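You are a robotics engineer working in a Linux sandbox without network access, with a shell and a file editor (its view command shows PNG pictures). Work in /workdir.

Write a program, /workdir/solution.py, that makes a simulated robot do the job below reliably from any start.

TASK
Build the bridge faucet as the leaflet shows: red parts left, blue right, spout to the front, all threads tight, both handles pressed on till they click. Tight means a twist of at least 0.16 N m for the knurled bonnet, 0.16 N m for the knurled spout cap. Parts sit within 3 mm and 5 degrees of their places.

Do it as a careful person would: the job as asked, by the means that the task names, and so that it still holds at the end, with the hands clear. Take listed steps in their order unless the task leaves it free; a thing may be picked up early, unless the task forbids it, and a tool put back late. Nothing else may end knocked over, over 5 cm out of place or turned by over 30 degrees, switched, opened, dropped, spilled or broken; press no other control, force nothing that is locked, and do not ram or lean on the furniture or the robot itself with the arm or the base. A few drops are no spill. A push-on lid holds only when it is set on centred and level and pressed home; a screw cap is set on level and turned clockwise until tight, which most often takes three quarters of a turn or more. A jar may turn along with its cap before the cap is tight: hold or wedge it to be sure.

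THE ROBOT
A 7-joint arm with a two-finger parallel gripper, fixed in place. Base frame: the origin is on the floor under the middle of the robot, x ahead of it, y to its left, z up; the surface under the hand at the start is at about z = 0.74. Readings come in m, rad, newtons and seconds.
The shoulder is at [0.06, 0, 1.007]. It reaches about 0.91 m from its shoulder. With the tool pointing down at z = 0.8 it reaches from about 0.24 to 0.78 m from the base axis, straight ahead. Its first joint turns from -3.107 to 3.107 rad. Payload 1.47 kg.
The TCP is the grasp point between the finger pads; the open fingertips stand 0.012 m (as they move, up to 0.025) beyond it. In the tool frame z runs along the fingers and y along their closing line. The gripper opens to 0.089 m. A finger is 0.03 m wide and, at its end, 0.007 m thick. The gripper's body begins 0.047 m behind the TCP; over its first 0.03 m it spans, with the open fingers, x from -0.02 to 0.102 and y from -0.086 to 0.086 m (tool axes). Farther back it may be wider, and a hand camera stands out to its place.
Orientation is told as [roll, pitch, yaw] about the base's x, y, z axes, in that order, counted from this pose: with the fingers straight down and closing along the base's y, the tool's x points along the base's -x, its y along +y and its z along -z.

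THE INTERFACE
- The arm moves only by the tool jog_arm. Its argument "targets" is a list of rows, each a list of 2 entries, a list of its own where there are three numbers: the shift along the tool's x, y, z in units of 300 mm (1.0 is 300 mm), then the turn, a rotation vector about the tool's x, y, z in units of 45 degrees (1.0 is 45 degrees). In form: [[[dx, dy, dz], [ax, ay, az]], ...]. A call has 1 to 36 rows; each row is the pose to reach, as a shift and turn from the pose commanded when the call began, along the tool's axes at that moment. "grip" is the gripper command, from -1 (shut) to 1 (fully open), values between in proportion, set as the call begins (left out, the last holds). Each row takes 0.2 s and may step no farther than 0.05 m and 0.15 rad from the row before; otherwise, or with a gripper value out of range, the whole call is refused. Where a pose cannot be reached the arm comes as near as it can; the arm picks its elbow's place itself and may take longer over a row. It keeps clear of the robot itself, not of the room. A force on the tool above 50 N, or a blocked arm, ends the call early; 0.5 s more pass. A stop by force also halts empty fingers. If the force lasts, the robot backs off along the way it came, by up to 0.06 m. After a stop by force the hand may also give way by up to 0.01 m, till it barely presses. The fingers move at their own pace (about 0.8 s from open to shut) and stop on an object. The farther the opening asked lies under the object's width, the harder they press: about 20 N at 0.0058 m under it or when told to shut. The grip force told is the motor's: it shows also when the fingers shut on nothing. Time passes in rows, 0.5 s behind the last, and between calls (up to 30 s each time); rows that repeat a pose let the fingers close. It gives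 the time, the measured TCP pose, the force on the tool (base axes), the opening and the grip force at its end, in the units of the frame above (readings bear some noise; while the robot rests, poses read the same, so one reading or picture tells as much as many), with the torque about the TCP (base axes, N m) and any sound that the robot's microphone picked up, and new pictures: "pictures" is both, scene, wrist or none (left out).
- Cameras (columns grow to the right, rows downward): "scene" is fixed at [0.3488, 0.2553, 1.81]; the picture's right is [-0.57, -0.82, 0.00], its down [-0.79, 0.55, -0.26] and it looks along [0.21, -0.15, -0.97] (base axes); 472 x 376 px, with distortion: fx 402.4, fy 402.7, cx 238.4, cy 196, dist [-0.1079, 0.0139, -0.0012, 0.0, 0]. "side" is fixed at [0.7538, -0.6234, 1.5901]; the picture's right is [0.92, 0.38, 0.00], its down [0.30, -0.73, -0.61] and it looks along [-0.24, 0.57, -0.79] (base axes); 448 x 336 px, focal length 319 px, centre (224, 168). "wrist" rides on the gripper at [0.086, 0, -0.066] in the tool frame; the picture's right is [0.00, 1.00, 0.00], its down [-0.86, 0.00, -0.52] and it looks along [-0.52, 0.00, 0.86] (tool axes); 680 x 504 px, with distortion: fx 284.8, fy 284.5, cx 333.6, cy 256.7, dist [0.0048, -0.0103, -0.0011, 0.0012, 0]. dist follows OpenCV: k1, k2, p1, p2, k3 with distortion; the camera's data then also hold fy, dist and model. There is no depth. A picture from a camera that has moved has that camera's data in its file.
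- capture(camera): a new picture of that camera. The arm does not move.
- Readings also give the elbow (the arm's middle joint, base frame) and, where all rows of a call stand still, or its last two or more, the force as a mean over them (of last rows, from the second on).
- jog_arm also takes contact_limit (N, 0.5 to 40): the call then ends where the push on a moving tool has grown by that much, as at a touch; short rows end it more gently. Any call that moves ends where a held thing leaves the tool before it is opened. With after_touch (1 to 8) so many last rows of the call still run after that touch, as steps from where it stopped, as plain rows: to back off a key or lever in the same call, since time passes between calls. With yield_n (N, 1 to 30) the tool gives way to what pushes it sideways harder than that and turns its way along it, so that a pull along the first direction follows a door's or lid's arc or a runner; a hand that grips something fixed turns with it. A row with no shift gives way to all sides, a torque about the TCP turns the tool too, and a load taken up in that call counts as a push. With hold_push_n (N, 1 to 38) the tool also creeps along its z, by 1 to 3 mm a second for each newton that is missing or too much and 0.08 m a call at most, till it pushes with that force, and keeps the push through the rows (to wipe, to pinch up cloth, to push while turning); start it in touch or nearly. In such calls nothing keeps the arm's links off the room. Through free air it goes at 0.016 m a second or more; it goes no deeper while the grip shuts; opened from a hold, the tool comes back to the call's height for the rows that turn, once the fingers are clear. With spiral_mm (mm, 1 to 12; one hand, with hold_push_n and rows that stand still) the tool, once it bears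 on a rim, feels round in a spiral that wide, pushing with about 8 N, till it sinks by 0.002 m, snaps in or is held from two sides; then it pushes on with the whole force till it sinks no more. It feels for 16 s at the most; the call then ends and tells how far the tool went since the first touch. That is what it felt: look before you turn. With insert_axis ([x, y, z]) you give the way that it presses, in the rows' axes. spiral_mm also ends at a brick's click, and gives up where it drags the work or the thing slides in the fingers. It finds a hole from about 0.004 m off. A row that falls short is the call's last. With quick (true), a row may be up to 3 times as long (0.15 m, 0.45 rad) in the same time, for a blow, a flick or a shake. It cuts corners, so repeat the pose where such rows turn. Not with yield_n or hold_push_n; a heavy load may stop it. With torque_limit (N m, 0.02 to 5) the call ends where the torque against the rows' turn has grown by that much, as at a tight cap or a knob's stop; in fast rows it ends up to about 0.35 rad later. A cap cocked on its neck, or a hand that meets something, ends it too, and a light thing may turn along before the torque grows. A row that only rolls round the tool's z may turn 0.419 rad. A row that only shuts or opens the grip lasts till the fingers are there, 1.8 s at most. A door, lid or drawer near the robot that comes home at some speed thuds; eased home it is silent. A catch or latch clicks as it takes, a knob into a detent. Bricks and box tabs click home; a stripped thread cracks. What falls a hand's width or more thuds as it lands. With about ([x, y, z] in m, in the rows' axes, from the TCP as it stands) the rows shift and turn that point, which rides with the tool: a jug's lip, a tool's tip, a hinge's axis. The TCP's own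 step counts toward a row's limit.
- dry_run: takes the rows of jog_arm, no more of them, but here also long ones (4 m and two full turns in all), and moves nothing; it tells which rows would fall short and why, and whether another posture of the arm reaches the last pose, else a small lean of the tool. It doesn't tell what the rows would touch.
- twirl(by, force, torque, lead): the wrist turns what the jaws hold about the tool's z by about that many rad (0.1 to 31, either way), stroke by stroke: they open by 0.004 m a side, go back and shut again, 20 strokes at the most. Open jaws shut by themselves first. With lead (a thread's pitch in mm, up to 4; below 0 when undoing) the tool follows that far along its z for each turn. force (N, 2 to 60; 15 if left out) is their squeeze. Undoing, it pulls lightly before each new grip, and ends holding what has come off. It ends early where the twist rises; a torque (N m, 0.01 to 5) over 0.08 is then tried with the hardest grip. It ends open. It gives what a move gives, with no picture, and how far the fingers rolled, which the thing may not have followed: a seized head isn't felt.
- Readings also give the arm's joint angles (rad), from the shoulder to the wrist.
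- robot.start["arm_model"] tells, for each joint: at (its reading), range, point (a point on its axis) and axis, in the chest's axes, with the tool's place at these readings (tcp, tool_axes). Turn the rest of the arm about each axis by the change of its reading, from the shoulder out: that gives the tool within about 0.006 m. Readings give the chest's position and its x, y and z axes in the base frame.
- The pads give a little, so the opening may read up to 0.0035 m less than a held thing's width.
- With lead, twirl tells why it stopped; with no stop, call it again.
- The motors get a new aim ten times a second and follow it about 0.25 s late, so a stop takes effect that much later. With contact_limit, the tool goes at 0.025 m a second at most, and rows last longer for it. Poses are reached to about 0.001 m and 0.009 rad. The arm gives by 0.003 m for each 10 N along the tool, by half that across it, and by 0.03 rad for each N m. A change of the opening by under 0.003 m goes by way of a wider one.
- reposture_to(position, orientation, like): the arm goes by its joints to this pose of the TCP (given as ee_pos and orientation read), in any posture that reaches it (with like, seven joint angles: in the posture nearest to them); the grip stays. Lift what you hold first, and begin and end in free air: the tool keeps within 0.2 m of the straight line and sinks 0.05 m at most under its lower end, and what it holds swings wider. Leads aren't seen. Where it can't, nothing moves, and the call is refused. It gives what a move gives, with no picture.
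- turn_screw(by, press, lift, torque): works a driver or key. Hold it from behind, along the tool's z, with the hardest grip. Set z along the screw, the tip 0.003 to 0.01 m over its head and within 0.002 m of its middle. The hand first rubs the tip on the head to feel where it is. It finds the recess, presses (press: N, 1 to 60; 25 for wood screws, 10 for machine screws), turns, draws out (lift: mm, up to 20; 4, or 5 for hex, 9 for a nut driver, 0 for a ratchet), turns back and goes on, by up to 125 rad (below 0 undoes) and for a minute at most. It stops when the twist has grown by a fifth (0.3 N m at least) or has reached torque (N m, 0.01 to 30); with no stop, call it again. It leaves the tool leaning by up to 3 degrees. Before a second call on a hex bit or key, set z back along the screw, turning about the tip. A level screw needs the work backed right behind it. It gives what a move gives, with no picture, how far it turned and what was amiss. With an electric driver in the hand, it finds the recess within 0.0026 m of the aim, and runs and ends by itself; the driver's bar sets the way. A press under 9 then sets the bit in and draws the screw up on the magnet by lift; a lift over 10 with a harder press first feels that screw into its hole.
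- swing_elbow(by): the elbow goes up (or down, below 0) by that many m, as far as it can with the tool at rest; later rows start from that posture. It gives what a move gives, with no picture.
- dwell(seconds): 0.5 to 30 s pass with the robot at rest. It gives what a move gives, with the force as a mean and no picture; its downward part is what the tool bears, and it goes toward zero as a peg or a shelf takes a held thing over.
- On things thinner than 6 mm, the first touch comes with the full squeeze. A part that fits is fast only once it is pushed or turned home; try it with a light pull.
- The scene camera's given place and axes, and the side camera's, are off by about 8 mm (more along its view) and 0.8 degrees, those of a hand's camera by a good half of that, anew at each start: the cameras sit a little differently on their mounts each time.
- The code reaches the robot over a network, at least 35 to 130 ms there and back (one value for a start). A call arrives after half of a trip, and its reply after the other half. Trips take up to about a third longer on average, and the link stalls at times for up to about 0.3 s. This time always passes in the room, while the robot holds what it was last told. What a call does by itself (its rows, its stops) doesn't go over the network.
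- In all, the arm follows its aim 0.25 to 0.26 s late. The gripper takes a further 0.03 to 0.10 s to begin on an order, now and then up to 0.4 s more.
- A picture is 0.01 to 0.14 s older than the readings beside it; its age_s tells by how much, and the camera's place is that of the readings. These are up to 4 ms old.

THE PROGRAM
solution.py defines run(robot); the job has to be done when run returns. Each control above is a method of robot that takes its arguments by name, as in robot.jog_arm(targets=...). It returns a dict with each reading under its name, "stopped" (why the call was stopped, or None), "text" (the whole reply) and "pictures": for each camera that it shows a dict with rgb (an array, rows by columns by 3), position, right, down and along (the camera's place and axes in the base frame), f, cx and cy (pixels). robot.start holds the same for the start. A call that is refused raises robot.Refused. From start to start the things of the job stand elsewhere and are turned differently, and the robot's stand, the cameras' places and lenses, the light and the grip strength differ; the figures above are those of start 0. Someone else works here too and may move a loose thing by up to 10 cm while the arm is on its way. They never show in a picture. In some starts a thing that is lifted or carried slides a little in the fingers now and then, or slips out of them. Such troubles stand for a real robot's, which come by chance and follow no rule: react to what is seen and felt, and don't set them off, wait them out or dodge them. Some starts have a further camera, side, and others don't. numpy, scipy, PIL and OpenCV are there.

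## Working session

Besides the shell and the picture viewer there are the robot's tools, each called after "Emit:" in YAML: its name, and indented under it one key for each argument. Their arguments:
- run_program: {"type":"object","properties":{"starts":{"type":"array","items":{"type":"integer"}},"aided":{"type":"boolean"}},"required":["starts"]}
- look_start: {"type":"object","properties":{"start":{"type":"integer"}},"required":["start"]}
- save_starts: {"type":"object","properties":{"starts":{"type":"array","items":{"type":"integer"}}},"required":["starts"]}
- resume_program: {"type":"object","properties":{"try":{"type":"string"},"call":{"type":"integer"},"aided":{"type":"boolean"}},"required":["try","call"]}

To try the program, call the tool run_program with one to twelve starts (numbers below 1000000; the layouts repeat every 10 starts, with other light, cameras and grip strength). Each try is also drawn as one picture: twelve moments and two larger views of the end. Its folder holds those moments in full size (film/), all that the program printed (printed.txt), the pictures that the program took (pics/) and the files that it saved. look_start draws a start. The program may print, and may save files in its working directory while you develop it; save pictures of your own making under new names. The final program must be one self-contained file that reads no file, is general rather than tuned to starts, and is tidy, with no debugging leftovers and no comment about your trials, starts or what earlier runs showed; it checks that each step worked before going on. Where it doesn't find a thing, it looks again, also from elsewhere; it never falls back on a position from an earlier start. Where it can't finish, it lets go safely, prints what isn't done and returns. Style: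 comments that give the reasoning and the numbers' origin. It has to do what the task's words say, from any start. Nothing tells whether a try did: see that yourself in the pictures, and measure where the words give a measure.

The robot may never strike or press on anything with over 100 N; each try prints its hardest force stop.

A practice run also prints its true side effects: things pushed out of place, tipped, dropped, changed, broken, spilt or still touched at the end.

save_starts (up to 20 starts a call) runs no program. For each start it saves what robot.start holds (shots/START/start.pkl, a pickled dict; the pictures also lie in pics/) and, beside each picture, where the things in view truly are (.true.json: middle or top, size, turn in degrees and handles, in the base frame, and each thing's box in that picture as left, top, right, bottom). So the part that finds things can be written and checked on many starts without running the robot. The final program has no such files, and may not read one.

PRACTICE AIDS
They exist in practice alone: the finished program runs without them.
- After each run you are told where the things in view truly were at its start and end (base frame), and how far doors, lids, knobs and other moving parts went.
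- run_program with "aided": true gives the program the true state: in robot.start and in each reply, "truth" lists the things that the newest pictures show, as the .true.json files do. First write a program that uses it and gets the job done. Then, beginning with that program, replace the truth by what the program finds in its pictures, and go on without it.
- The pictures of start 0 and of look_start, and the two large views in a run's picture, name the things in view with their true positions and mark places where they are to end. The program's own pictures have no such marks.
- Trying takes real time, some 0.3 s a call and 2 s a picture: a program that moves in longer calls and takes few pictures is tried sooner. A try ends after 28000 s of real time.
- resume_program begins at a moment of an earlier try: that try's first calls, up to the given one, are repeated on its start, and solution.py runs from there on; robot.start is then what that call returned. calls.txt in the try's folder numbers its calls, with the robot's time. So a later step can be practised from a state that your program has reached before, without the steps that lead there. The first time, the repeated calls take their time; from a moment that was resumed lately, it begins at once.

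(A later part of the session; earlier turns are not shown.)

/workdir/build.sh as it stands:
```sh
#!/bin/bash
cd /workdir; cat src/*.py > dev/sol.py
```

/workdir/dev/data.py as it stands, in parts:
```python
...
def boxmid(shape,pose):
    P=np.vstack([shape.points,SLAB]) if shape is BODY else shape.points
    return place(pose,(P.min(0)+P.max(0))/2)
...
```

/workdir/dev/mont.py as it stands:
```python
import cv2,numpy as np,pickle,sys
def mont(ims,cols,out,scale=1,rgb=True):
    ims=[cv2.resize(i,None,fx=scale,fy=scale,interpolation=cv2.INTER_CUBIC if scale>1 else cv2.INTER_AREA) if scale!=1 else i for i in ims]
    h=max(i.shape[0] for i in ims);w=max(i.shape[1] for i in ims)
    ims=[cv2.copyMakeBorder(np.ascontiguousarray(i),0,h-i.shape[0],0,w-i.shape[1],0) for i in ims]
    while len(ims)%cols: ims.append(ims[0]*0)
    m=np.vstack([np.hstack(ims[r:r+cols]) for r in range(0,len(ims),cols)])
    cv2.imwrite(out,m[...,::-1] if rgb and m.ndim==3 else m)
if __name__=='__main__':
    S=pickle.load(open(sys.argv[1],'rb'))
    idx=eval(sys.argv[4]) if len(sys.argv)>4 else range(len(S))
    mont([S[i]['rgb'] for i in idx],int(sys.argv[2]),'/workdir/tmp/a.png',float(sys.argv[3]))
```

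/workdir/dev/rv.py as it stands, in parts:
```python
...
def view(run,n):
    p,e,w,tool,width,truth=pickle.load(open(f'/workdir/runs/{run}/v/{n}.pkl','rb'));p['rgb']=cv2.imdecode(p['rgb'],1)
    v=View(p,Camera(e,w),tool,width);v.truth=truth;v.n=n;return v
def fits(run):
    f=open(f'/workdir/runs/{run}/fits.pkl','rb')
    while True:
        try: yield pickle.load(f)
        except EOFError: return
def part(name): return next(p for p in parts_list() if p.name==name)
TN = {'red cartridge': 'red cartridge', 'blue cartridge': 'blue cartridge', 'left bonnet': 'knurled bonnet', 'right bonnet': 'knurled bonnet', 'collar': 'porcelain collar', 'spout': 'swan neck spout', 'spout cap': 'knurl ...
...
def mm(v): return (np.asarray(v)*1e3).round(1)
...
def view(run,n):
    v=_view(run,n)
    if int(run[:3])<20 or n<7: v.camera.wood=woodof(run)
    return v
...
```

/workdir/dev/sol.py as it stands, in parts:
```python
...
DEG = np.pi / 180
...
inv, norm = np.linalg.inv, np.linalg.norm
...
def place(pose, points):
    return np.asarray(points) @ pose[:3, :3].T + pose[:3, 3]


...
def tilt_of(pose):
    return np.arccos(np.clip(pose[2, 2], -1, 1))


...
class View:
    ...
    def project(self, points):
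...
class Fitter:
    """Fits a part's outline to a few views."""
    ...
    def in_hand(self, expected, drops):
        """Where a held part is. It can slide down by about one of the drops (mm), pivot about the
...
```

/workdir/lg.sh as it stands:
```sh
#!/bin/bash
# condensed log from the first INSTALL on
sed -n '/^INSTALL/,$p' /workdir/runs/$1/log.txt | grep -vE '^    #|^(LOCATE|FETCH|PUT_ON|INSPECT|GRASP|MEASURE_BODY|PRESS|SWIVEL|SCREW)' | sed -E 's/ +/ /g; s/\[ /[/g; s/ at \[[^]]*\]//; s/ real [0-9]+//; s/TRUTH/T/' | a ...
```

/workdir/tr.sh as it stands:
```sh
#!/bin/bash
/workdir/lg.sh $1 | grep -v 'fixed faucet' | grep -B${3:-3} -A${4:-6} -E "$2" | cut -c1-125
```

```bash
cd /workdir && cat dev/rv.py dev/data.py | head -120; cat dev/res.py; cat dev/ed.py
```

```text
from data import *
def view(run,n):
    p,e,w,tool,width,truth=pickle.load(open(f'/workdir/runs/{run}/v/{n}.pkl','rb'));p['rgb']=cv2.imdecode(p['rgb'],1)
    v=View(p,Camera(e,w),tool,width);v.truth=truth;v.n=n;return v
def fits(run):
    f=open(f'/workdir/runs/{run}/fits.pkl','rb')
    while True:
        try: yield pickle.load(f)
        except EOFError: return
def part(name): return next(p for p in parts_list() if p.name==name)
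TN = {'red cartridge': 'red cartridge', 'blue cartridge': 'blue cartridge', 'left bonnet': 'knurled bonnet', 'right bonnet': 'knurled bonnet', 'collar': 'porcelain collar', 'spout': 'swan neck spout', 'spout cap': 'knurled spout cap', 'red handle': 'hot handle', 'blue handle': 'cold handle', 'faucet body': 'faucet body on its granite slab'}
def state(run,n):
    d=pickle.load(open(f'/workdir/runs/{run}/state/{n}.pkl','rb'));s=Scene(parts_list());s.table=d['table']
    s.ground,s.furniture=[cv2.imdecode(m,-1).astype(np.float32)/20000 for m in d['maps']]
    for p,v in zip([s.body]+s.parts,d['parts']): vars(p).update(v)
    return s,d
def chain(st=1): return Chain(pickle.load(open(f'/workdir/shots/{st}/start.pkl','rb')))
def mm(v): return (np.asarray(v)*1e3).round(1)
import glob,re
_view=view
@lru_cache(None)
def woodof(run): return wood_of([_view(run,n) for n in range(1,7)])
def view(run,n):
    v=_view(run,n)
    if int(run[:3])<20 or n<7: v.camera.wood=woodof(run)
    return v
def states(run): return sorted(int(g.split('/')[-1][:-4]) for g in glob.glob(f'/workdir/runs/{run}/state/*'))
def callof(run,pic):
    return [int(m) for m in re.findall(r"#(\d+) [^\n]*'pictures'",open(f'/workdir/runs/{run}/log.txt').read())][pic-1]
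def state_after(run,pic):
    n=callof(run,pic);S=states(run);return state(run,min([k for k in S if k>=n] or [S[-1]]))
import sys,pickle,time,os; sys.path.insert(0,'/workdir/dev')
os.environ['OMP_NUM_THREADS']='1';os.environ['OPENBLAS_NUM_THREADS']='1'
from sol import *
from mont import mont
np.set_printoptions(suppress=True,linewidth=200)
MOUNT=shift([.0863,0,-.066]);MOUNT[:3,:3]=np.array([[0,1,0],[-.856,0,-.517],[-.517,0,.856]]).T
STARTS=[10,1,2,3,4,5,6,7,8,9,11,15]
def loadv(st):
    path=f'/workdir/runs/006_start{st}/shots.pkl';S=pickle.load(open(path,'rb'));x=np.load(path+'.cal.npy')
    cam=Camera(shift(x[:3])@turn(x[3:]),wood_of([SimpleNamespace(rgb=s['rgb']) for s in S[:6]]))
    V=[View(s,cam,None,s['width']) for s in S]
    for v in V: v.tool=v.told@inv(MOUNT)
    T={}
    for v,s in zip(V,S):
        v.tag=s['tag']
        for t in s['truth']: T[(t['name'],round(t['centre'][0],2),round(t['centre'][1],1))]=t
    return V,list(T.values())
def mkparts(): return [Part('faucet body on its granite slab',BODY,'brass'),Part('swan neck spout',SPOUT,'brass'),Part('hot handle',HANDLE,'red'),Part('cold handle',HANDLE,'blue'),Part('red cartridge',CARTRIDGE,'red'),Part('blue cartridge',CARTRIDGE,'blue'),Part('knurled bonnet',BONNET,'brass'),Part('knurled bonnet',BONNET,'brass'),Part('knurled spout cap',CAP,'brass'),Part('porcelain collar',COLLAR,'white')]
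def boxmid(shape,pose):
    P=np.vstack([shape.points,SLAB]) if shape is BODY else shape.points
    return place(pose,(P.min(0)+P.max(0))/2)
def err(part,pose,T):
    c=boxmid(part.shape,pose);t=min((t for t in T if t['name']==part.name),key=lambda t:norm(c-t['centre']))
    return ((c-t['centre'])*1e3).round(1),round(tilt_of(pose)/DEG-t['tilt'],1),round(wrap(heading_of(pose[:,0])-t['yaw']*DEG,part.shape.period)/DEG,1) if part.shape.period else 0
def draw(v,shape,pose,size=300):
    P,n,o=outline(shape,pose,v);u=v.project(P);c=(u.min(0)+u.max(0))/2;k=size/(np.ptp(u,axis=0).max()*1.3+10)
    M=np.array([[k,0,size/2-k*c[0]],[0,k,size/2-k*c[1]]]);im=cv2.warpAffine(v.rgb,M,(size,size),flags=cv2.INTER_CUBIC)
    for q in u*k+M[:,2]: cv2.circle(im,tuple((q*16).astype(int)),14,(0,255,0),-1,cv2.LINE_AA,4)
    return im
# res.py RUN STATE body.py -> builds solution.py that restores the state and runs body.py's go(b)
import sys,base64,zlib,subprocess
run,n,body=sys.argv[1:4]
blob=base64.b64encode(zlib.compress(open(f'/workdir/runs/{run}/state/{n}.pkl','rb').read())).decode()
open('/workdir/tmp/extra.py','w').write(f'''
import base64 as _b64, zlib as _z
def run(robot):
    d=_pk.loads(_z.decompress(_b64.b64decode("{blob}")));b=Builder(robot);s=b.scene;_S.b=b
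    vars(b.arm).update(d['arm']);b.arm.camera.error,b.arm.camera.wood=d['cam'];s.table=d['table']
    s.ground,s.furniture=[cv2.imdecode(m,-1).astype(np.float32)/20000 for m in d['maps']]
    for p,v in zip([s.body]+s.parts,d['parts']): vars(p).update(v)
    go(b)
'''+open(body).read())
subprocess.run(['/workdir/mk.sh','/workdir/tmp/extra.py'])
import glob
def sub(a,b):
    hits=[f for f in sorted(glob.glob('/workdir/src/*.py')) if a in open(f).read()]
    assert len(hits)==1 and open(hits[0]).read().count(a)==1,(hits,a)
    s=open(hits[0]).read(); open(hits[0],'w').write(s.replace(a,b))
def between(a,z,b):
    "replace from a up to (not including) z"
    hits=[f for f in sorted(glob.glob('/workdir/src/*.py')) if a in open(f).read()]
    assert len(hits)==1,(hits,a)
    s=open(hits[0]).read(); assert s.count(a)==1,a; i=s.index(a); j=s.index(z,i+1) if z else len(s); open(hits[0],'w').write(s[:i]+b+s[j:])
```

```bash
cd /workdir && cat dev/mont.py; cat > tmp/a.py <<'E'
import sys; sys.path.insert(0,'/workdir/dev')
from rv import *
r='027_start68'
V=[view(r,n) for n in (118,119,120,122,123,121)]
print([t for t in V[0].truth if 'spout' in t['name']])
c=np.array([t for t in V[0].truth if 'swan' in t['name']][0]['centre'])
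ims=[]
for v in V:
    u=v.project(c);k=1.6 if v.n<121 else 2.2
    M=np.array([[k,0,200-k*u[0]],[0,k,200-k*u[1]]]);ims.append(cv2.warpAffine(v.rgb,M,(400,400),flags=cv2.INTER_CUBIC))
cv2.imwrite('tmp/m.png',np.vstack([np.hstack(ims[:3]),np.hstack(ims[3:])])[...,::-1])
E
python3 tmp/a.py
```

```text
import cv2,numpy as np,pickle,sys
def mont(ims,cols,out,scale=1,rgb=True):
    ims=[cv2.resize(i,None,fx=scale,fy=scale,interpolation=cv2.INTER_CUBIC if scale>1 else cv2.INTER_AREA) if scale!=1 else i for i in ims]
    h=max(i.shape[0] for i in ims);w=max(i.shape[1] for i in ims)
    ims=[cv2.copyMakeBorder(np.ascontiguousarray(i),0,h-i.shape[0],0,w-i.shape[1],0) for i in ims]
    while len(ims)%cols: ims.append(ims[0]*0)
    m=np.vstack([np.hstack(ims[r:r+cols]) for r in range(0,len(ims),cols)])
    cv2.imwrite(out,m[...,::-1] if rgb and m.ndim==3 else m)
if __name__=='__main__':
    S=pickle.load(open(sys.argv[1],'rb'))
    idx=eval(sys.argv[4]) if len(sys.argv)>4 else range(len(S))
    mont([S[i]['rgb'] for i in idx],int(sys.argv[2]),'/workdir/tmp/a.png',float(sys.argv[3]))
[{'name': 'swan neck spout', 'centre': [0.499, -0.26, 0.796], 'size': [0.032, 0.162, 0.126], 'yaw': -88.0, 'tilt': 90, 'foot_top_z': [0.746, 0.846]}, {'name': 'knurled spout cap', 'centre': [0.496, 0.474, 0.752], 'size': [0.03, 0.03, 0.036], 'yaw': 74.0, 'tilt': 114, 'foot_top_z': [0.729, 0.775]}, {'name': 'spout board', 'centre': [0.572, -0.326, 0.764], 'size': [0.24, 0.32, 0.048], 'yaw': -89.0, 'tilt': 0, 'foot_top_z': [0.74, 0.788]}]
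```

View /workdir/tmp/m.png

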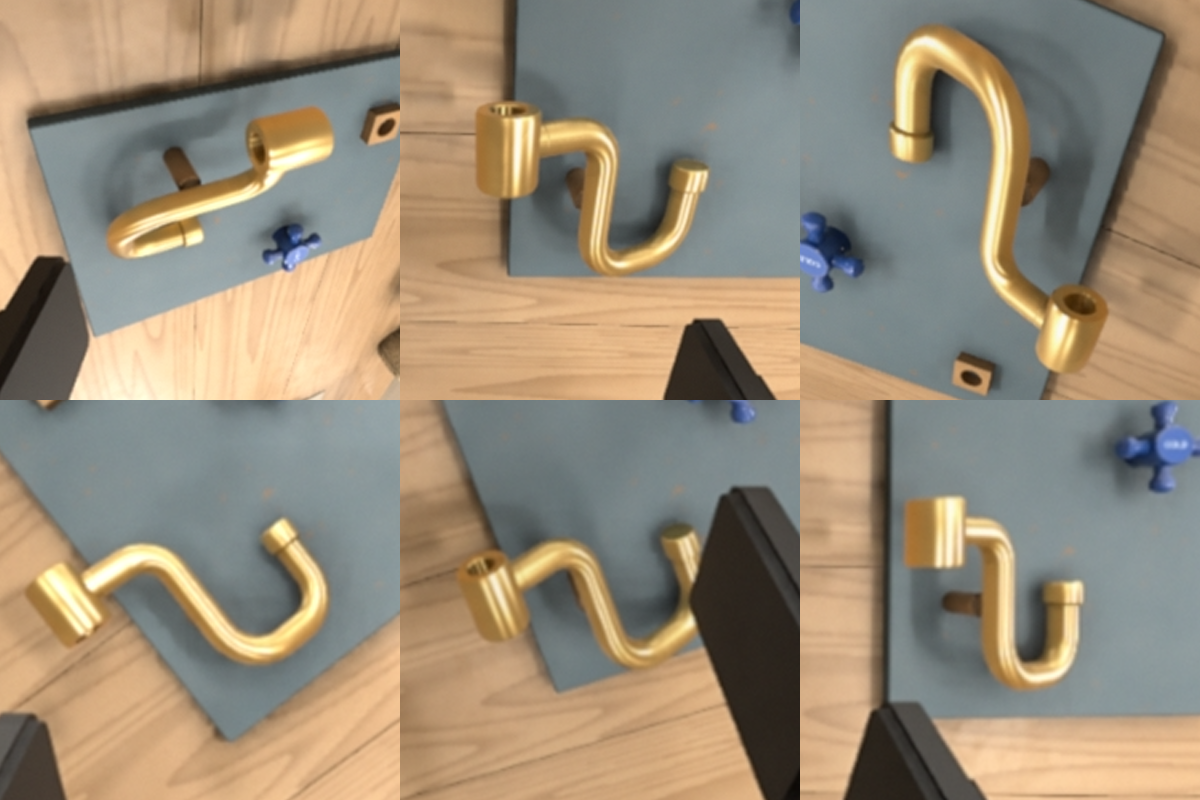

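```bash
cd /workdir && ./tr.sh 027_start62 "keeps catching" 24 3 | cut -c1-150 | head -70
```

```text
RECOVER #135
INSTALL #150 blue cartridge
 loose blue cartridge v[39, 40, 41] 0.65 tilt 92.0 T d[-47.4 -12.6 -1. ] tilt 90
 pick hold 1/6 slant 150 grip [18.8 0. 5.4] tooltilt 58 then 92
1;LAY_DOWN #164
 loose blue cartridge v[43, 44, 45] 0.65 tilt 90.8 T d[1.3 -8.2 0.3] tilt 90
 pick hold 0/16 slant 40 grip [-20.9 0. 62.9] tooltilt 51 then None
1; held v47 0.00 tilt 84.7 T d[1. -6. -14.8] tilt 90 moved [-15.5 0.2 10.4] -6.1
 held v48 0.00 tilt 0.3 T d[5.2 11.8 -7.9] tilt 5 moved [-0.1 -0. -0.1] -0.1 seat [0.4 0. 157.1]
8; held v49 0.00 tilt 0.2 T d[5.3 11.8 -7.7] tilt 5 moved [-0.2 -0. -0.1] -0.1 seat [-0.8 -0.2 115.3]
 held v50 0.00 tilt 0.4 T d[5. 12. -7.6] tilt 5 moved [-0.3 -0. -0.1] -0.2 seat [0.8 -0.1 115.4]
 held v51 0.00 tilt 0.5 T d[4.4 11.9 -8.4] tilt 5 moved [-0.2 0. -0.1] -0.2 seat [-0.1 -0.2 115.7]
 held v52 0.00 tilt 0.1 T d[4.9 11.7 -8.1] tilt 5 moved [-0.2 -0. -0.1] -0.1 seat [-0.4 -0. 114.9]
 held v53 0.00 tilt 0.1 T d[5.2 12.5 -7.6] tilt 5 moved [-0.2 -0. -0.1] -0.2 seat [-0.8 -0.1 115.4]
 held v54 0.00 tilt 0.2 T d[5. 12.8 -7.6] tilt 5 moved [-0.2 -0. -0.1] -0.1 seat [0.9 -0.7 115.4]
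 held v55 0.00 tilt 0.2 T d[4.5 12.5 -7.7] tilt 5 moved [-0.2 -0. -0.1] -0.2 seat [-0.1 0.2 115.4]
 held v56 0.00 tilt 0.2 T d[5.3 12.6 -8.4] tilt 5 moved [-0.2 -0. -0.1] -0.1 seat [0.6 -0.7 115.6]
 held v57 0.00 tilt 0.2 T d[5.6 12. -8.1] tilt 5 moved [-0.2 -0. -0.1] -0.1 seat [0. -0.3 114.9]
 held v58 0.00 tilt 0.2 T d[5.2 12. -8.6] tilt 5 moved [-0.3 -0. -0.1] -0.2 seat [0.4 -0.1 115.5]
 held v59 0.00 tilt 0.2 T d[5.5 11.7 -7.5] tilt 5 moved [-0.2 -0. -0.1] -0.1 seat [-0. 0. 115.6]
 held v60 0.00 tilt 0.2 T d[5.7 12. -8. ] tilt 5 moved [-0.2 -0. -0.1] -0.1 seat [-0. -0.3 115.1]
 held v61 0.00 tilt 0.2 T d[5.2 12.3 -7.9] tilt 5 moved [-0.2 -0. -0.1] -0.1 seat [0.5 -0.4 115.2]
 held v62 0.00 tilt 0.4 T d[4.9 11.8 -8.5] tilt 5 moved [-0.2 -0. -0.1] -0.1 seat [-0.6 -0.2 115.6]
 held v63 0.00 tilt 0.4 T d[5.1 12.6 -7.7] tilt 5 moved [-0.2 -0. -0.1] -0.1 seat [-0.4 -0.2 115.4]
TROUBLE it keeps catching on the way to its seat
RECOVER #264
LAY_DOWN #265
INSTALL #288 blue cartridge
 loose blue cartridge v[68, 69, 70] 0.98 tilt 90.7 T d[-1.4 -0.1 -0.4] tilt 90
 pick hold 0/16 slant 40 grip [-20.9 0. 62.9] tooltilt 51 then None
2; held v72 0.00 tilt 90.5 T d[-0.5 -0.6 0.4] tilt 90 moved [-0.1 0.1 -0. ] -0.1
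 held v73 0.00 tilt 6.2 T d[-0.8 1.3 -1.9] tilt 1 moved [-3.7 0. 4.4] -6.2 seat [0. -5.9 158.4]
1; held v74 0.00 tilt 0.4 T d[-0.9 0.8 -2.1] tilt 5 moved [0.1 0.1 -0.1] 0.1 seat [0.6 0. 120.9]
2; held v75 0.00 tilt 0.2 T d[-0.9 1.2 -1.6] tilt 5 moved [0. -0. -0.] 0.1 seat [-0.1 0.6 120.4]
5; held v76 0.00 tilt 0.3 T d[-0.7 0.5 -2.2] tilt 6 moved [-0. -0. -0.1] 0.0 seat [0.6 -0.7 120.8]
14; held v77 0.00 tilt 0.2 T d[-0.1 1.3 -2.2] tilt 6 moved [-0.1 -0. -0.1] -0.0 seat [1. 1. 120.8]
4; held v78 0.00 tilt 0.3 T d[-0.7 1.1 -1.3] tilt 6 moved [-0. -0. -0.1] 0.0 seat [-0.9 0.2 120.7]
2; held v79 0.00 tilt 0.2 T d[-0.1 0.7 -2.3] tilt 6 moved [-0. 0. -0.1] 0.0 seat [0.6 0.2 120.8]
1; held v80 0.00 tilt 0.3 T d[-0. 0.7 -2.1] tilt 5 moved [-0.1 0. -0.1] -0.0 seat [-0.2 0.9 121. ]
6; held v81 0.00 tilt 0.0 T d[-0.3 1.1 -1.5] tilt 6 moved [-0.2 -0. -0.1] -0.1 seat [0.3 -1.4 120.6]
3; held v82 0.00 tilt 0.1 T d[-0.7 0.8 -2.2] tilt 5 moved [-0. 0. -0.1] 0.0 seat [1. 0.4 120.9]
1; held v83 0.00 tilt 0.4 T d[-0.3 0.7 -2.1] tilt 6 moved [0.1 -0. -0. ] 0.1 seat [-1.4 0.5 120.9]
9; held v84 0.00 tilt 0.1 T d[-0.9 1.2 -1.6] tilt 5 moved [0.1 0. -0.1] 0.1 seat [0.4 -0.4 120.4]
2; held v85 0.00 tilt 0.4 T d[-0.5 1.1 -1.8] tilt 6 moved [0. -0. -0.1] 0.1 seat [0.2 2. 121.3]
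3; held v86 0.00 tilt 0.1 T d[-0.7 0.5 -1.5] tilt 5 moved [0.1 0. -0.1] 0.1 seat [-1.9 -0.8 120.6]
11; held v87 0.00 tilt 0.1 T d[-0.5 0.6 -1.8] tilt 6 moved [-0.1 0. -0.1] 0.0 seat [1.5 0.9 121.2]
7; held v88 0.00 tilt 0.1 T d[-0.9 0.6 -1.9] tilt 6 moved [-0.2 0. -0.1] -0.1 seat [-1.6 -0.7 121.1]
TROUBLE it keeps catching on the way to its seat
RECOVER #441
LAY_DOWN #442
INSTALL #464 blue cartridge
```

```bash
cd /workdir && ./tr.sh 027_start65 "keeps catching" 24 3 | cut -c1-150 | head -60;  ./tr.sh 027_start66 "keeps catching" 22 12 | cut -c1-150
```

```text
 loose red cartridge v[22, 20] 0.84 tilt 89.4 T d[1.3 -1.3 -0.4] tilt 90
 loose red cartridge v[22, 21] 0.17 tilt 94.3 T d[115. 462.5 -3.3] tilt 90
 loose red cartridge v[23, 24, 25] 0.94 tilt 90.7 T d[1.2 -0.7 -0.6] tilt 90
 pick hold 2/16 slant 90 grip [9. -14.3 37. ] tooltilt 15 then 91
5;LAY_DOWN #90
 loose red cartridge v[27, 28, 29] 0.94 tilt 90.8 T d[0.7 -0.2 0.1] tilt 90
 pick hold 0/16 slant 40 grip [-20.9 0. 62.9] tooltilt 51 then None
1; held v31 0.00 tilt 91.2 T d[0.4 0.1 -3.2] tilt 90 moved [-1.7 -0. 2. ] 0.4
 held v32 0.00 tilt 6.0 T d[2.5 -1.2 -1.4] tilt 1 moved [-3.7 0. 4.4] -6.2 seat [-4.2 1.3 156.8]
2; held v33 0.00 tilt 0.3 T d[2.3 -0.9 -1.7] tilt 6 moved [-0.2 0. -0.1] -0.1 seat [-1.2 1.3 119.3]
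7; held v34 0.00 tilt 0.2 T d[2.6 -1.1 -1.6] tilt 6 moved [-0.2 0. -0.1] -0.1 seat [0.5 0.3 120.5]
12; held v35 0.00 tilt 0.4 T d[2.6 -0.6 -0.7] tilt 5 moved [0.4 0. 0.1] 0.3 seat [0.7 -0.2 121.3]
5; held v36 0.00 tilt 0.2 T d[2.3 -0.8 -1.1] tilt 5 moved [0.4 0. 0.1] 0.3 seat [0.9 1. 120.9]
10; held v37 0.00 tilt 0.1 T d[2.1 -1.2 -0.7] tilt 5 moved [0.3 0. 0. ] 0.3 seat [-0. -0.6 120.4]
2; held v38 0.00 tilt 0.2 T d[1.7 -0.7 -1.6] tilt 5 moved [0.4 -0. 0.1] 0.3 seat [-0.6 -0.2 121.5]
7; held v39 0.00 tilt 0.2 T d[2.3 -1.2 -1.6] tilt 5 moved [0.5 0. 0.1] 0.4 seat [-0.1 1.2 121.4]
6; held v40 0.00 tilt 0.5 T d[1.8 -0.5 -1.3] tilt 6 moved [0.5 0. 0.1] 0.4 seat [0.5 -1.4 121.8]
1; held v41 0.00 tilt 0.4 T d[2. -0.8 -1.2] tilt 5 moved [0.5 0. 0.1] 0.4 seat [0.2 0.7 121.9]
5; held v42 0.00 tilt 0.2 T d[2.7 -0.9 -1.1] tilt 5 moved [0.5 -0. 0.1] 0.3 seat [-2.7 -0.8 120.9]
6; held v43 0.00 tilt 0.4 T d[2. -1.4 -1.3] tilt 6 moved [0.4 0. 0.1] 0.3 seat [1.2 -1.6 121.8]
2; held v44 0.00 tilt 0.4 T d[2.3 -0.6 -0.9] tilt 6 moved [0.4 0. 0.1] 0.3 seat [-1. 0.7 120.2]
1; held v45 0.00 tilt 0.3 T d[2.4 -1.4 -0.4] tilt 6 moved [0.5 0. 0.1] 0.3 seat [0.7 -1.4 121.7]
9; held v46 0.00 tilt 0.2 T d[2.5 -0.9 -0.7] tilt 5 moved [0.4 0. 0.1] 0.3 seat [2.5 -0.2 121.3]
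14; held v47 0.00 tilt 0.2 T d[2.4 -1.1 -0.8] tilt 5 moved [0.5 0. 0.1] 0.3 seat [-1.2 1.3 120.2]
TROUBLE it keeps catching on the way to its seat
RECOVER #267
LAY_DOWN #268
INSTALL #288 red cartridge
 loose red cartridge v[52, 53, 54] 0.92 tilt 90.7 T d[1. -0.9 0.2] tilt 90
 pick hold 0/16 slant 40 grip [-20.9 0. 62.9] tooltilt 51 then None
1; held v56 0.00 tilt 90.7 T d[0.6 -0.8 0.2] tilt 90 moved [-0.1 0. -0. ] -0.0
 held v57 0.00 tilt 6.2 T d[2.7 -0.6 -1.5] tilt 1 moved [-3.4 0.1 4.5] -6.1 seat [-2.4 2.6 156.8]
7; held v58 0.00 tilt 0.4 T d[2.2 -1.3 -1.4] tilt 5 moved [-0.1 0. -0.1] 0.0 seat [-1.4 0.3 120.6]
8; held v59 0.00 tilt 0.1 T d[2.9 -0.5 -1.5] tilt 5 moved [-0. 0. -0.1] 0.0 seat [-0.8 0.5 120.6]
4; held v60 0.00 tilt 0.3 T d[2. -0.9 -2.2] tilt 5 moved [-0. 0. -0.1] 0.0 seat [-0. -0.3 120.8]
10; held v61 0.00 tilt 0.2 T d[2.5 -1.2 -1.6] tilt 6 moved [-0.3 -0. -0.1] -0.2 seat [0.4 0.2 119.4]
4; held v62 0.00 tilt 0.2 T d[2.9 -0.9 -1.5] tilt 5 moved [-0.2 0. -0.1] -0.1 seat [0.2 0.9 120.6]
4; held v63 0.00 tilt 0.3 T d[2.4 -1.1 -2.1] tilt 5 moved [0. 0. -0.1] 0.1 seat [0.7 0.8 121. ]
4; held v64 0.00 tilt 0.1 T d[2.3 -0.9 -1.8] tilt 5 moved [-0.1 -0. -0.1] -0.0 seat [-1.2 0.9 120.3]
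12; held v65 0.00 tilt 0.1 T d[2.6 -0.9 -2.3] tilt 5 moved [0. 0. -0.1] 0.1 seat [-1.7 -1.1 120.8]
8; held v66 0.00 tilt 0.4 T d[2.6 -1. -2.3] tilt 5 moved [-0.1 0. -0.1] -0.0 seat [0.3 0.6 120.7]
1; held v67 0.00 tilt 0.1 T d[2.2 -0.8 -1.8] tilt 5 moved [-0.1 0. -0.1] -0.1 seat [-1.1 0.8 120.3]
7; held v68 0.00 tilt 0.1 T d[2.4 -0.8 -2.2] tilt 5 moved [-0.1 0. -0.1] 0.0 seat [1.6 -0.3 120.9]
1; held v69 0.00 tilt 0.2 T d[2.2 -1. -2.2] tilt 6 moved [-0. 0. -0.1] 0.0 seat [-0. 1. 119.8]
6; held v70 0.00 tilt 0.0 T d[2.3 -0.7 -2.1] tilt 6 moved [-0.2 0. -0.1] -0.1 seat [-1.5 -2.4 120. ]
4; held v71 0.00 tilt 0.2 T d[2.3 -1.4 -1.9] tilt 5 moved [-0. -0. -0.1] 0.0 seat [1.6 0.2 121.2]
3; held v72 0.00 tilt 0.1 T d[2. -1.3 -1.5] tilt 5 moved [-0.1 0. -0.1] -0.0 seat [-1. 1.3 118.5]
TROUBLE it keeps catching on the way to its seat
RECOVER #452
LAY_DOWN #453
INSTALL #473 red cartridge
0;0;0;4;0;1;3; tighten 9 0.24 grip 25.0
 fixed right bonnet v[79, 80, 81] 0.77 tilt 0.2 T d[-0.3 0.4 0.7] tilt 0 seat [0.1 0.1 107.3]
INSTALL #416 collar
 loose collar v[82, 83, 84] 1.21 tilt 0.0 T d[-0.2 0.7 0.4] tilt 0
 pick hold 0/16 slant 0 grip [9. 0. 27.3] tooltilt 0 then None
2; held v86 0.00 tilt 0.5 T d[0. -0.1 -2.2] tilt 1 moved [-0. 0. 2.2] 0.0
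 held v87 0.00 tilt 0.1 T d[-1.6 1.5 -1.5] tilt 0 moved [0. 0. 0.1] 0.0 seat [-0.1 -0.7 198.1]
14; held v88 0.00 tilt 6.2 T d[-1.8 0.6 -2.7] tilt 11 moved [-2. 0. 0.] -6.3 seat [-0. -1.7 159. ]
 held v89 0.00 tilt 0.7 T d[-2.3 1.2 -2.9] tilt 5 moved [-1.9 0. 0.1] -6.3 seat [0.4 -1.3 153.7]
 held v90 0.00 tilt 0.6 T d[-2. 1. -2.5] tilt 5 moved [-2. 0. 0.1] -6.4 seat [0.4 -1.1 156.2]
 held v91 0.00 tilt 0.4 T d[-1.6 1. -2.2] tilt 5 moved [-2. 0. -0.1] -6.3 seat [0.3 -0.6 159.5]
 held v92 0.00 tilt 0.2 T d[-1.3 0.7 -2.7] tilt 5 moved [-2. 0. 0.1] -6.4 seat [0.2 0.8 163.9]
 held v93 0.00 tilt 0.2 T d[-1.7 0.8 -2.7] tilt 5 moved [-2. 0. -0.1] -6.3 seat [0.1 1.3 166. ]
 held v94 0.00 tilt 0.2 T d[-1.4 1. -2.2] tilt 5 moved [-2. 0. -0.1] -6.4 seat [0.2 -0.4 166.4]
8; held v95 0.00 tilt 6.2 T d[-0.3 1.5 -0.1] tilt 5 moved [0.4 -0. -2.5] -0.0 seat [-0.4 0.3 147.6]
 held v96 0.00 tilt 3.9 T d[-0.6 1.2 -0.8] tilt 6 moved [-0.1 -0. -1.3] -0.2 seat [0. -0.2 148.9]
 held v97 0.00 tilt 3.2 T d[-2.6 1.2 -2.3] tilt 6 moved [-1.9 0. 0.1] -6.2 seat [0.4 -1.9 151.4]
 held v98 0.00 tilt 2.5 T d[-1.8 1.2 -2. ] tilt 5 moved [-2. 0. 0.] -6.4 seat [0.3 -1.2 155.6]
 held v99 0.00 tilt 2.0 T d[-1.8 1.1 -2.1] tilt 5 moved [-2. 0. -0.] -6.4 seat [0.2 -1. 158.6]
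 held v100 0.00 tilt 1.5 T d[-1.5 1.2 -2.5] tilt 5 moved [-2. 0. 0.] -6.4 seat [0.2 -0.7 161.1]
 held v101 0.00 tilt 0.3 T d[-1.6 1.4 -2.3] tilt 3 moved [-2. 0. -0.2] -6.4 seat [-0.5 1.2 167.4]
3; held v102 0.00 tilt 6.4 T d[-1.1 0.9 -0.7] tilt 5 moved [-0.1 0. -0.5] -0.2 seat [-1.5 2.4 167. ]
TROUBLE it keeps catching on the way to its seat
RECOVER #521
LAY_DOWN #522
INSTALL #541 collar
 loose collar v[107, 108, 109] 1.26 tilt 0.0 T d[0.2 0.4 0.4] tilt 0
 pick hold 0/16 slant 0 grip [-0. 0. 27.3] tooltilt 0 then None
2; held v111 0.00 tilt 0.5 T d[0.2 0.9 0.2] tilt 0 moved [0.1 0. 0.5] 0.5
 held v112 0.00 tilt 0.3 T d[0.1 0.8 -0.2] tilt 0 moved [0.1 0. 0.4] 0.3 seat [0.1 1.2 197.4]
1; fixed collar v[113, 114, 115] 0.81 tilt 0.6 T d[-0.3 0.2 -0.1] tilt 0 seat [0.1 -0.4 111.5]
INSTALL #580 spout
 loose spout v[116, 117, 118] 1.10 tilt 2.1 T d[-0.1 0.7 -1.1] tilt 2 dyaw 0.1
 pick hold 0/16 slant 0 grip [-0. -65. 91.] tooltilt 2 then None
3; held v120 0.00 tilt 1.9 T d[-0. 0.5 -1.4] tilt 3 dyaw -0.5 moved [0.3 0.5 -0.3] 0.2
```

```bash
cd /workdir && cat dev/o.py; python3 dev/o.py 027_start62:41,45,47,48,72,73 027_start65:31,32,56,57 027_start66:86,87,88
```

```text
import sys,glob,cv2,numpy as np
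# o.py RUN n,n,n  -> montage of overlays
fs=[]
for a in sys.argv[1:]:
    r,ns=a.split(':')
    for n in ns.split(','): fs+=sorted(glob.glob(f'/workdir/runs/{r}/ov/{int(n):03d}_*'))
tiles=[t for f in fs for im in [cv2.imread(f)] for t in np.split(im,im.shape[1]//im.shape[0],1)]
c=min(6,len(tiles));tiles+=[tiles[0]*0]*(-len(tiles)%c)
cv2.imwrite('/workdir/tmp/m.png',np.vstack([np.hstack(tiles[i:i+c]) for i in range(0,len(tiles),c)]))
```

View /workdir/tmp/m.png

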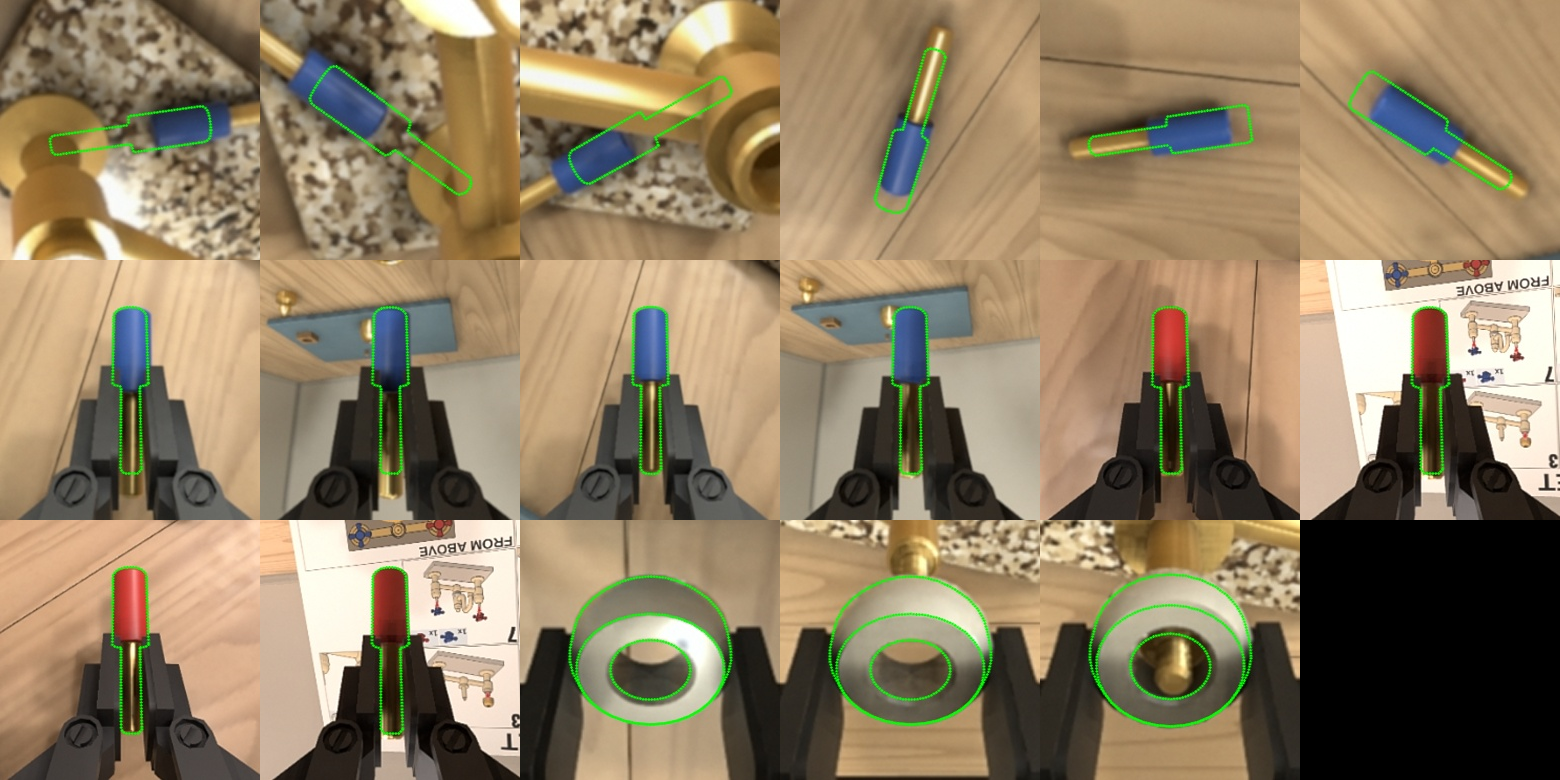

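```bash
cd /workdir; cat > tmp/ih.py <<'E'
# in-hand evaluation over logged runs: first two looks of each load (+ up to 2 pecks)
import sys; sys.path.insert(0,'/workdir/dev')
from rv import *
from multiprocessing import Pool
def seqs(run):
    out=[];last=None
    for name,held,ns,gs,pose,body in fits(run):
        if not held: last=None; continue
        if last and last[0]==name and ns[0]==last[1]+1: out[-1][1].append((ns[0],gs[0]))
        else: out.append((name,[(ns[0],gs[0])]))
        last=(name,ns[0])
    return out
def job(run):
    res=[]
    for name,S in seqs(run):
        if name=='spout': continue
        p=part(name);grip=None
        for i,(n,e) in enumerate(S[:4]):
            v=view(run,n)
            if grip is None: grip=inv(e)@v.tool; g0=grip
            exp=v.tool@inv(grip)
            pose=Fitter(p,[v],held=True).in_hand(exp,(0,-3,3,6,9,13) if i<2 else (0,-3,3,6))
            moved=norm(v.project(place(pose,p.shape.points))-v.project(place(exp,p.shape.points)),axis=1).max()
            if moved<=3: pose=exp
            if i<2: grip=inv(pose)@v.tool
            T=[t for t in v.truth if t['name']==TN[name]]
            if not T: continue
            t=min(T,key=lambda t:norm(boxmid(p.shape,pose)-t['centre']))
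            p0=v.tool@inv(g0)
            res.append((run,n,name,i,round(tilt_of(-g0)/DEG),mm(boxmid(p.shape,pose)-t['centre']),round(tilt_of(pose)/DEG-t['tilt'],1),mm(boxmid(p.shape,p0)-t['centre']),round(tilt_of(p0)/DEG-t['tilt'],1),round(moved,1)))
    return res
if __name__=='__main__':
    runs=[d.split('/')[-1] for r in range(24,40) for d in sorted(glob.glob(f'/workdir/runs/{r:03d}_*')) if os.path.exists(d+'/fits.pkl')]
    R=[x for r in Pool(2).map(job,runs,1) for x in r]
    pickle.dump(R,open(f'/workdir/tmp/ih_{sys.argv[1]}.pkl','wb'))
    bad=[r for r in R if norm(r[5][:2])>2.2 or abs(r[5][2])>3 or abs(r[6])>3.5]
    print(len(R),len(bad))
    for r in bad: print(*r)
E
./build.sh; time python3 tmp/ih.py base
```

```text
645 61
024_start23 92 spout cap 0 0 [-0.9 -0.6  0.1] 5.9 [-0.7 -0.4  0.5] 0.4 5.7
024_start23 93 spout cap 1 0 [-0.6 -1.1 -0.6] -5.8 [-0.4 -1.1 -0.3] -0.1 1.1
024_start26 83 spout cap 0 0 [-0.8  0.4 -0.9] 6.0 [-0.6  0.5 -0.6] 0.0 5.2
024_start26 84 spout cap 1 0 [-0.6  1.  -1. ] -5.4 [-0.4  0.9 -0.8] 0.5 0.1
025_start35 53 right bonnet 0 70 [ 0.2 -0.9 -1. ] -3.9 [ 0.6 -0.9 -0.5] 2.3 6.8
025_start35 54 right bonnet 1 70 [ 1.2 -1.8  0.7] -4.9 [ 0.9 -1.4  0.3] 1.4 1.1
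025_start36 65 left bonnet 0 60 [ 0.5  1.  -0.7] -4.0 [ 0.5  1.  -0.7] -4.0 0.7
025_start36 66 left bonnet 1 60 [ 0.6  0.6 -0.6] -4.0 [ 0.6  0.6 -0.6] -4.0 0.3
025_start38 84 spout cap 1 90 [-2.   0.8  0.6] -8.9 [-2.   0.8  0.6] -8.9 0.6
025_start38 85 spout cap 2 90 [-1.6  1.7  0.3] -2.9 [-1.7  1.7 -0.3] -8.8 5.6
025_start38 86 spout cap 3 90 [-1.7  1.9 -0.2] 2.2 [-1.7  1.9 -0.2] 2.2 0.6
025_start42 51 right bonnet 1 10 [ 0.1  0.7 -0.7] 6.4 [ 0.1  0.7 -0.9] 0.3 7.9
025_start42 85 spout cap 1 0 [-0.9  0.9 -0.6] 5.7 [-0.6  1.  -0.5] 0.3 5.2
025_start45 37 left bonnet 0 70 [-1.  -0.8 -2.1] -4.8 [-0.1 -0.8 -1.7] 1.3 6.4
025_start45 38 left bonnet 1 70 [-0.  -2.1 -1. ] -5.7 [-0.2 -1.6 -1.8] 0.4 0.8
025_start45 39 left bonnet 2 70 [-0.3 -3.3 -0.1] 3.1 [-0.5 -2.5 -1.5] 3.0 6.2
025_start45 40 left bonnet 3 70 [ 0.2 -3.1  1.9] -0.0 [ 0.  -2.6 -1.7] 6.0 9.2
025_start45 111 red handle 1 0 [ 2.6 -0.2  2.9] -0.0 [ 2.6 -0.2  2.9] -0.0 1.6
025_start45 112 red handle 2 0 [ 3.5 -0.1  1.5] -0.6 [ 2.6 -0.1  0.7] -6.7 10.3
025_start45 113 red handle 3 0 [ 1.7 -0.9  1.2] -7.1 [ 1.7 -0.9  1.2] -7.1 1.4
025_start47 26 blue cartridge 2 10 [ 0.1 -0.2  1.1] 6.0 [ 1.8 -0.3  0.8] 0.3 9.8
026_start51 102 spout cap 0 0 [-1.1 -1.2 -1.2] 6.0 [-1.1 -0.9 -1. ] 0.1 4.9
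026_start51 103 spout cap 1 0 [-0.6 -1.6 -0.9] -5.7 [-0.3 -1.5 -0.7] -0.2 0.1
026_start51 134 red handle 0 0 [-1.5 -2.5 -0.9] -1.0 [-1.5 -2.5 -0.9] -1.0 1.3
026_start52 50 right bonnet 1 10 [-0.6 -1.4 -0.5] 5.8 [-0.6 -1.4 -0.2] 0.2 6.4
026_start53 17 red cartridge 2 10 [-0.6 -0.7  2. ] 6.0 [ 1.2 -0.5  1.8] 0.2 9.6
026_start56 77 collar 0 0 [-0.3 -0.4  0.5] -180.0 [-0.3 -0.4  0.5] -180.0 0.3
026_start56 78 collar 1 0 [-0.1 -1.1  0.5] -179.7 [-0.1 -1.1  0.5] -179.7 1.1
026_start56 122 red handle 2 10 [-3.5 -0.5 -2.3] 0.4 [-3.4 -0.5  2.9] 0.2 13.7
026_start56 123 red handle 3 10 [-3.5 -0.2 -2.4] 3.3 [-2.3 -0.5  2.3] -8.6 28.4
026_start59 119 spout cap 0 10 [-0.5 -0.4 -3.2] 0.1 [-0.5 -0.4 -0.6] 0.0 5.4
027_start60 104 collar 0 0 [-0.8 -0.5 -0.7] -178.8 [-0.8 -0.5 -0.7] -178.8 1.3
027_start60 105 collar 1 0 [-0.6 -1.2  0. ] -179.8 [-0.6 -1.2  0. ] -179.8 1.5
027_start61 178 blue handle 0 0 [ 1.7 -1.5 -0.2] -0.7 [ 1.7 -1.5 -0.2] -0.7 1.0
027_start62 47 blue cartridge 0 40 [  1.   -6.  -14.8] -5.3 [ 1.6 -7.5 -0.2] 0.8 16.2
027_start62 48 blue cartridge 1 40 [ 5.2 11.8 -8.1] -4.8 [-1.3 -1.5 -8.3] 1.0 0.3
027_start62 49 blue cartridge 2 40 [ 5.3 11.7 -7.9] -4.7 [-1.2 -1.5 -8. ] 1.4 0.5
027_start62 50 blue cartridge 3 40 [ 4.9 11.9 -7.9] -4.7 [-1.5 -1.4 -8.1] 1.0 0.6
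027_start62 73 blue cartridge 1 40 [-0.8  1.3 -1.9] 5.2 [-1.5 -0.2 -0.7] -0.9 4.4
027_start62 74 blue cartridge 2 40 [-0.8  0.9 -2.1] -4.6 [-1.5 -0.5 -0.8] 1.2 0.2
027_start62 75 blue cartridge 3 40 [-0.9  1.2 -1.6] -4.8 [-1.6 -0.2 -0.3] 1.2 0.1
027_start62 135 right bonnet 1 90 [-1.7 -1.5  0.2] -1.9 [ 0.2  0.6 -0.1] -1.7 1.1
027_start63 47 blue cartridge 1 90 [ 2.1 -1.1 -0.8] -0.6 [ 2.1 -1.1 -0.8] -0.6 0.5
027_start65 32 red cartridge 1 40 [ 2.5 -1.2 -1.4] 5.0 [ 0.9 -0.9 -0.2] -0.8 4.6
027_start65 33 red cartridge 2 40 [ 2.2 -0.9 -1.9] -5.7 [ 0.8 -0.6 -0.5] 0.2 0.6
027_start65 34 red cartridge 3 40 [ 2.6 -1.2 -1.8] -5.8 [ 1.1 -0.9 -0.4] 0.3 0.5
027_start65 57 red cartridge 1 40 [ 2.7 -0.6 -1.5] 5.2 [ 1.1 -0.4 -0.1] -0.8 5.1
027_start65 58 red cartridge 2 40 [ 2.2 -1.3 -1.5] -4.6 [ 0.8 -1.1  0. ] 0.7 0.3
027_start65 59 red cartridge 3 40 [ 2.9 -0.5 -1.6] -4.9 [ 1.5 -0.3 -0. ] 1.1 0.2
027_start65 116 left bonnet 0 70 [ 0.9 -0.9 -0.9] -5.0 [ 1.2 -0.9 -0.4] 1.1 6.6
027_start65 117 left bonnet 1 70 [ 1.7 -0.9  1.6] -5.8 [ 1.5 -0.4 -0.8] 0.2 6.0
027_start65 119 left bonnet 3 70 [ 1.6 -0.8  2.4] 6.1 [ 1.5 -0.5  0. ] 0.2 1.0
027_start66 87 collar 1 0 [-1.7  1.5 -1.4] 0.1 [-1.6  1.5  0.8] 0.1 0.4
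027_start66 88 collar 2 0 [-1.8  0.6 -2.7] -4.8 [-0.6  0.7 -0.4] -10.9 5.6
027_start66 89 collar 3 0 [-2.3  1.2 -2.9] -4.3 [-1.3  1.2 -0.5] 0.7 5.5
027_start68 37 blue cartridge 1 90 [-1.5 -2.   0.3] -0.7 [-1.5 -2.   0.3] -0.7 1.6
027_start68 38 blue cartridge 2 90 [-1.9 -2.3  4. ] -0.6 [-2.  -2.2  0.9] -0.6 8.9
027_start68 86 right bonnet 0 50 [-1.2 -0.7 -4.5] -1.7 [-0.3 -1.3 -1.5] -1.9 3.1
027_start68 87 right bonnet 1 50 [0.3 2.7 0.6] -0.8 [-0.8 -0.1 -0.4] -0.9 0.3
027_start68 88 right bonnet 2 50 [0.3 2.9 0.1] -0.9 [-0.8  0.2 -0.9] -0.7 0.4
027_start68 89 right bonnet 3 50 [ 0.7  2.7 -0.2] -0.6 [-0.4 -0.1 -1.2] -0.7 0.5
real	1m8.255s
user	2m7.821s
sys	0m0.394s
```

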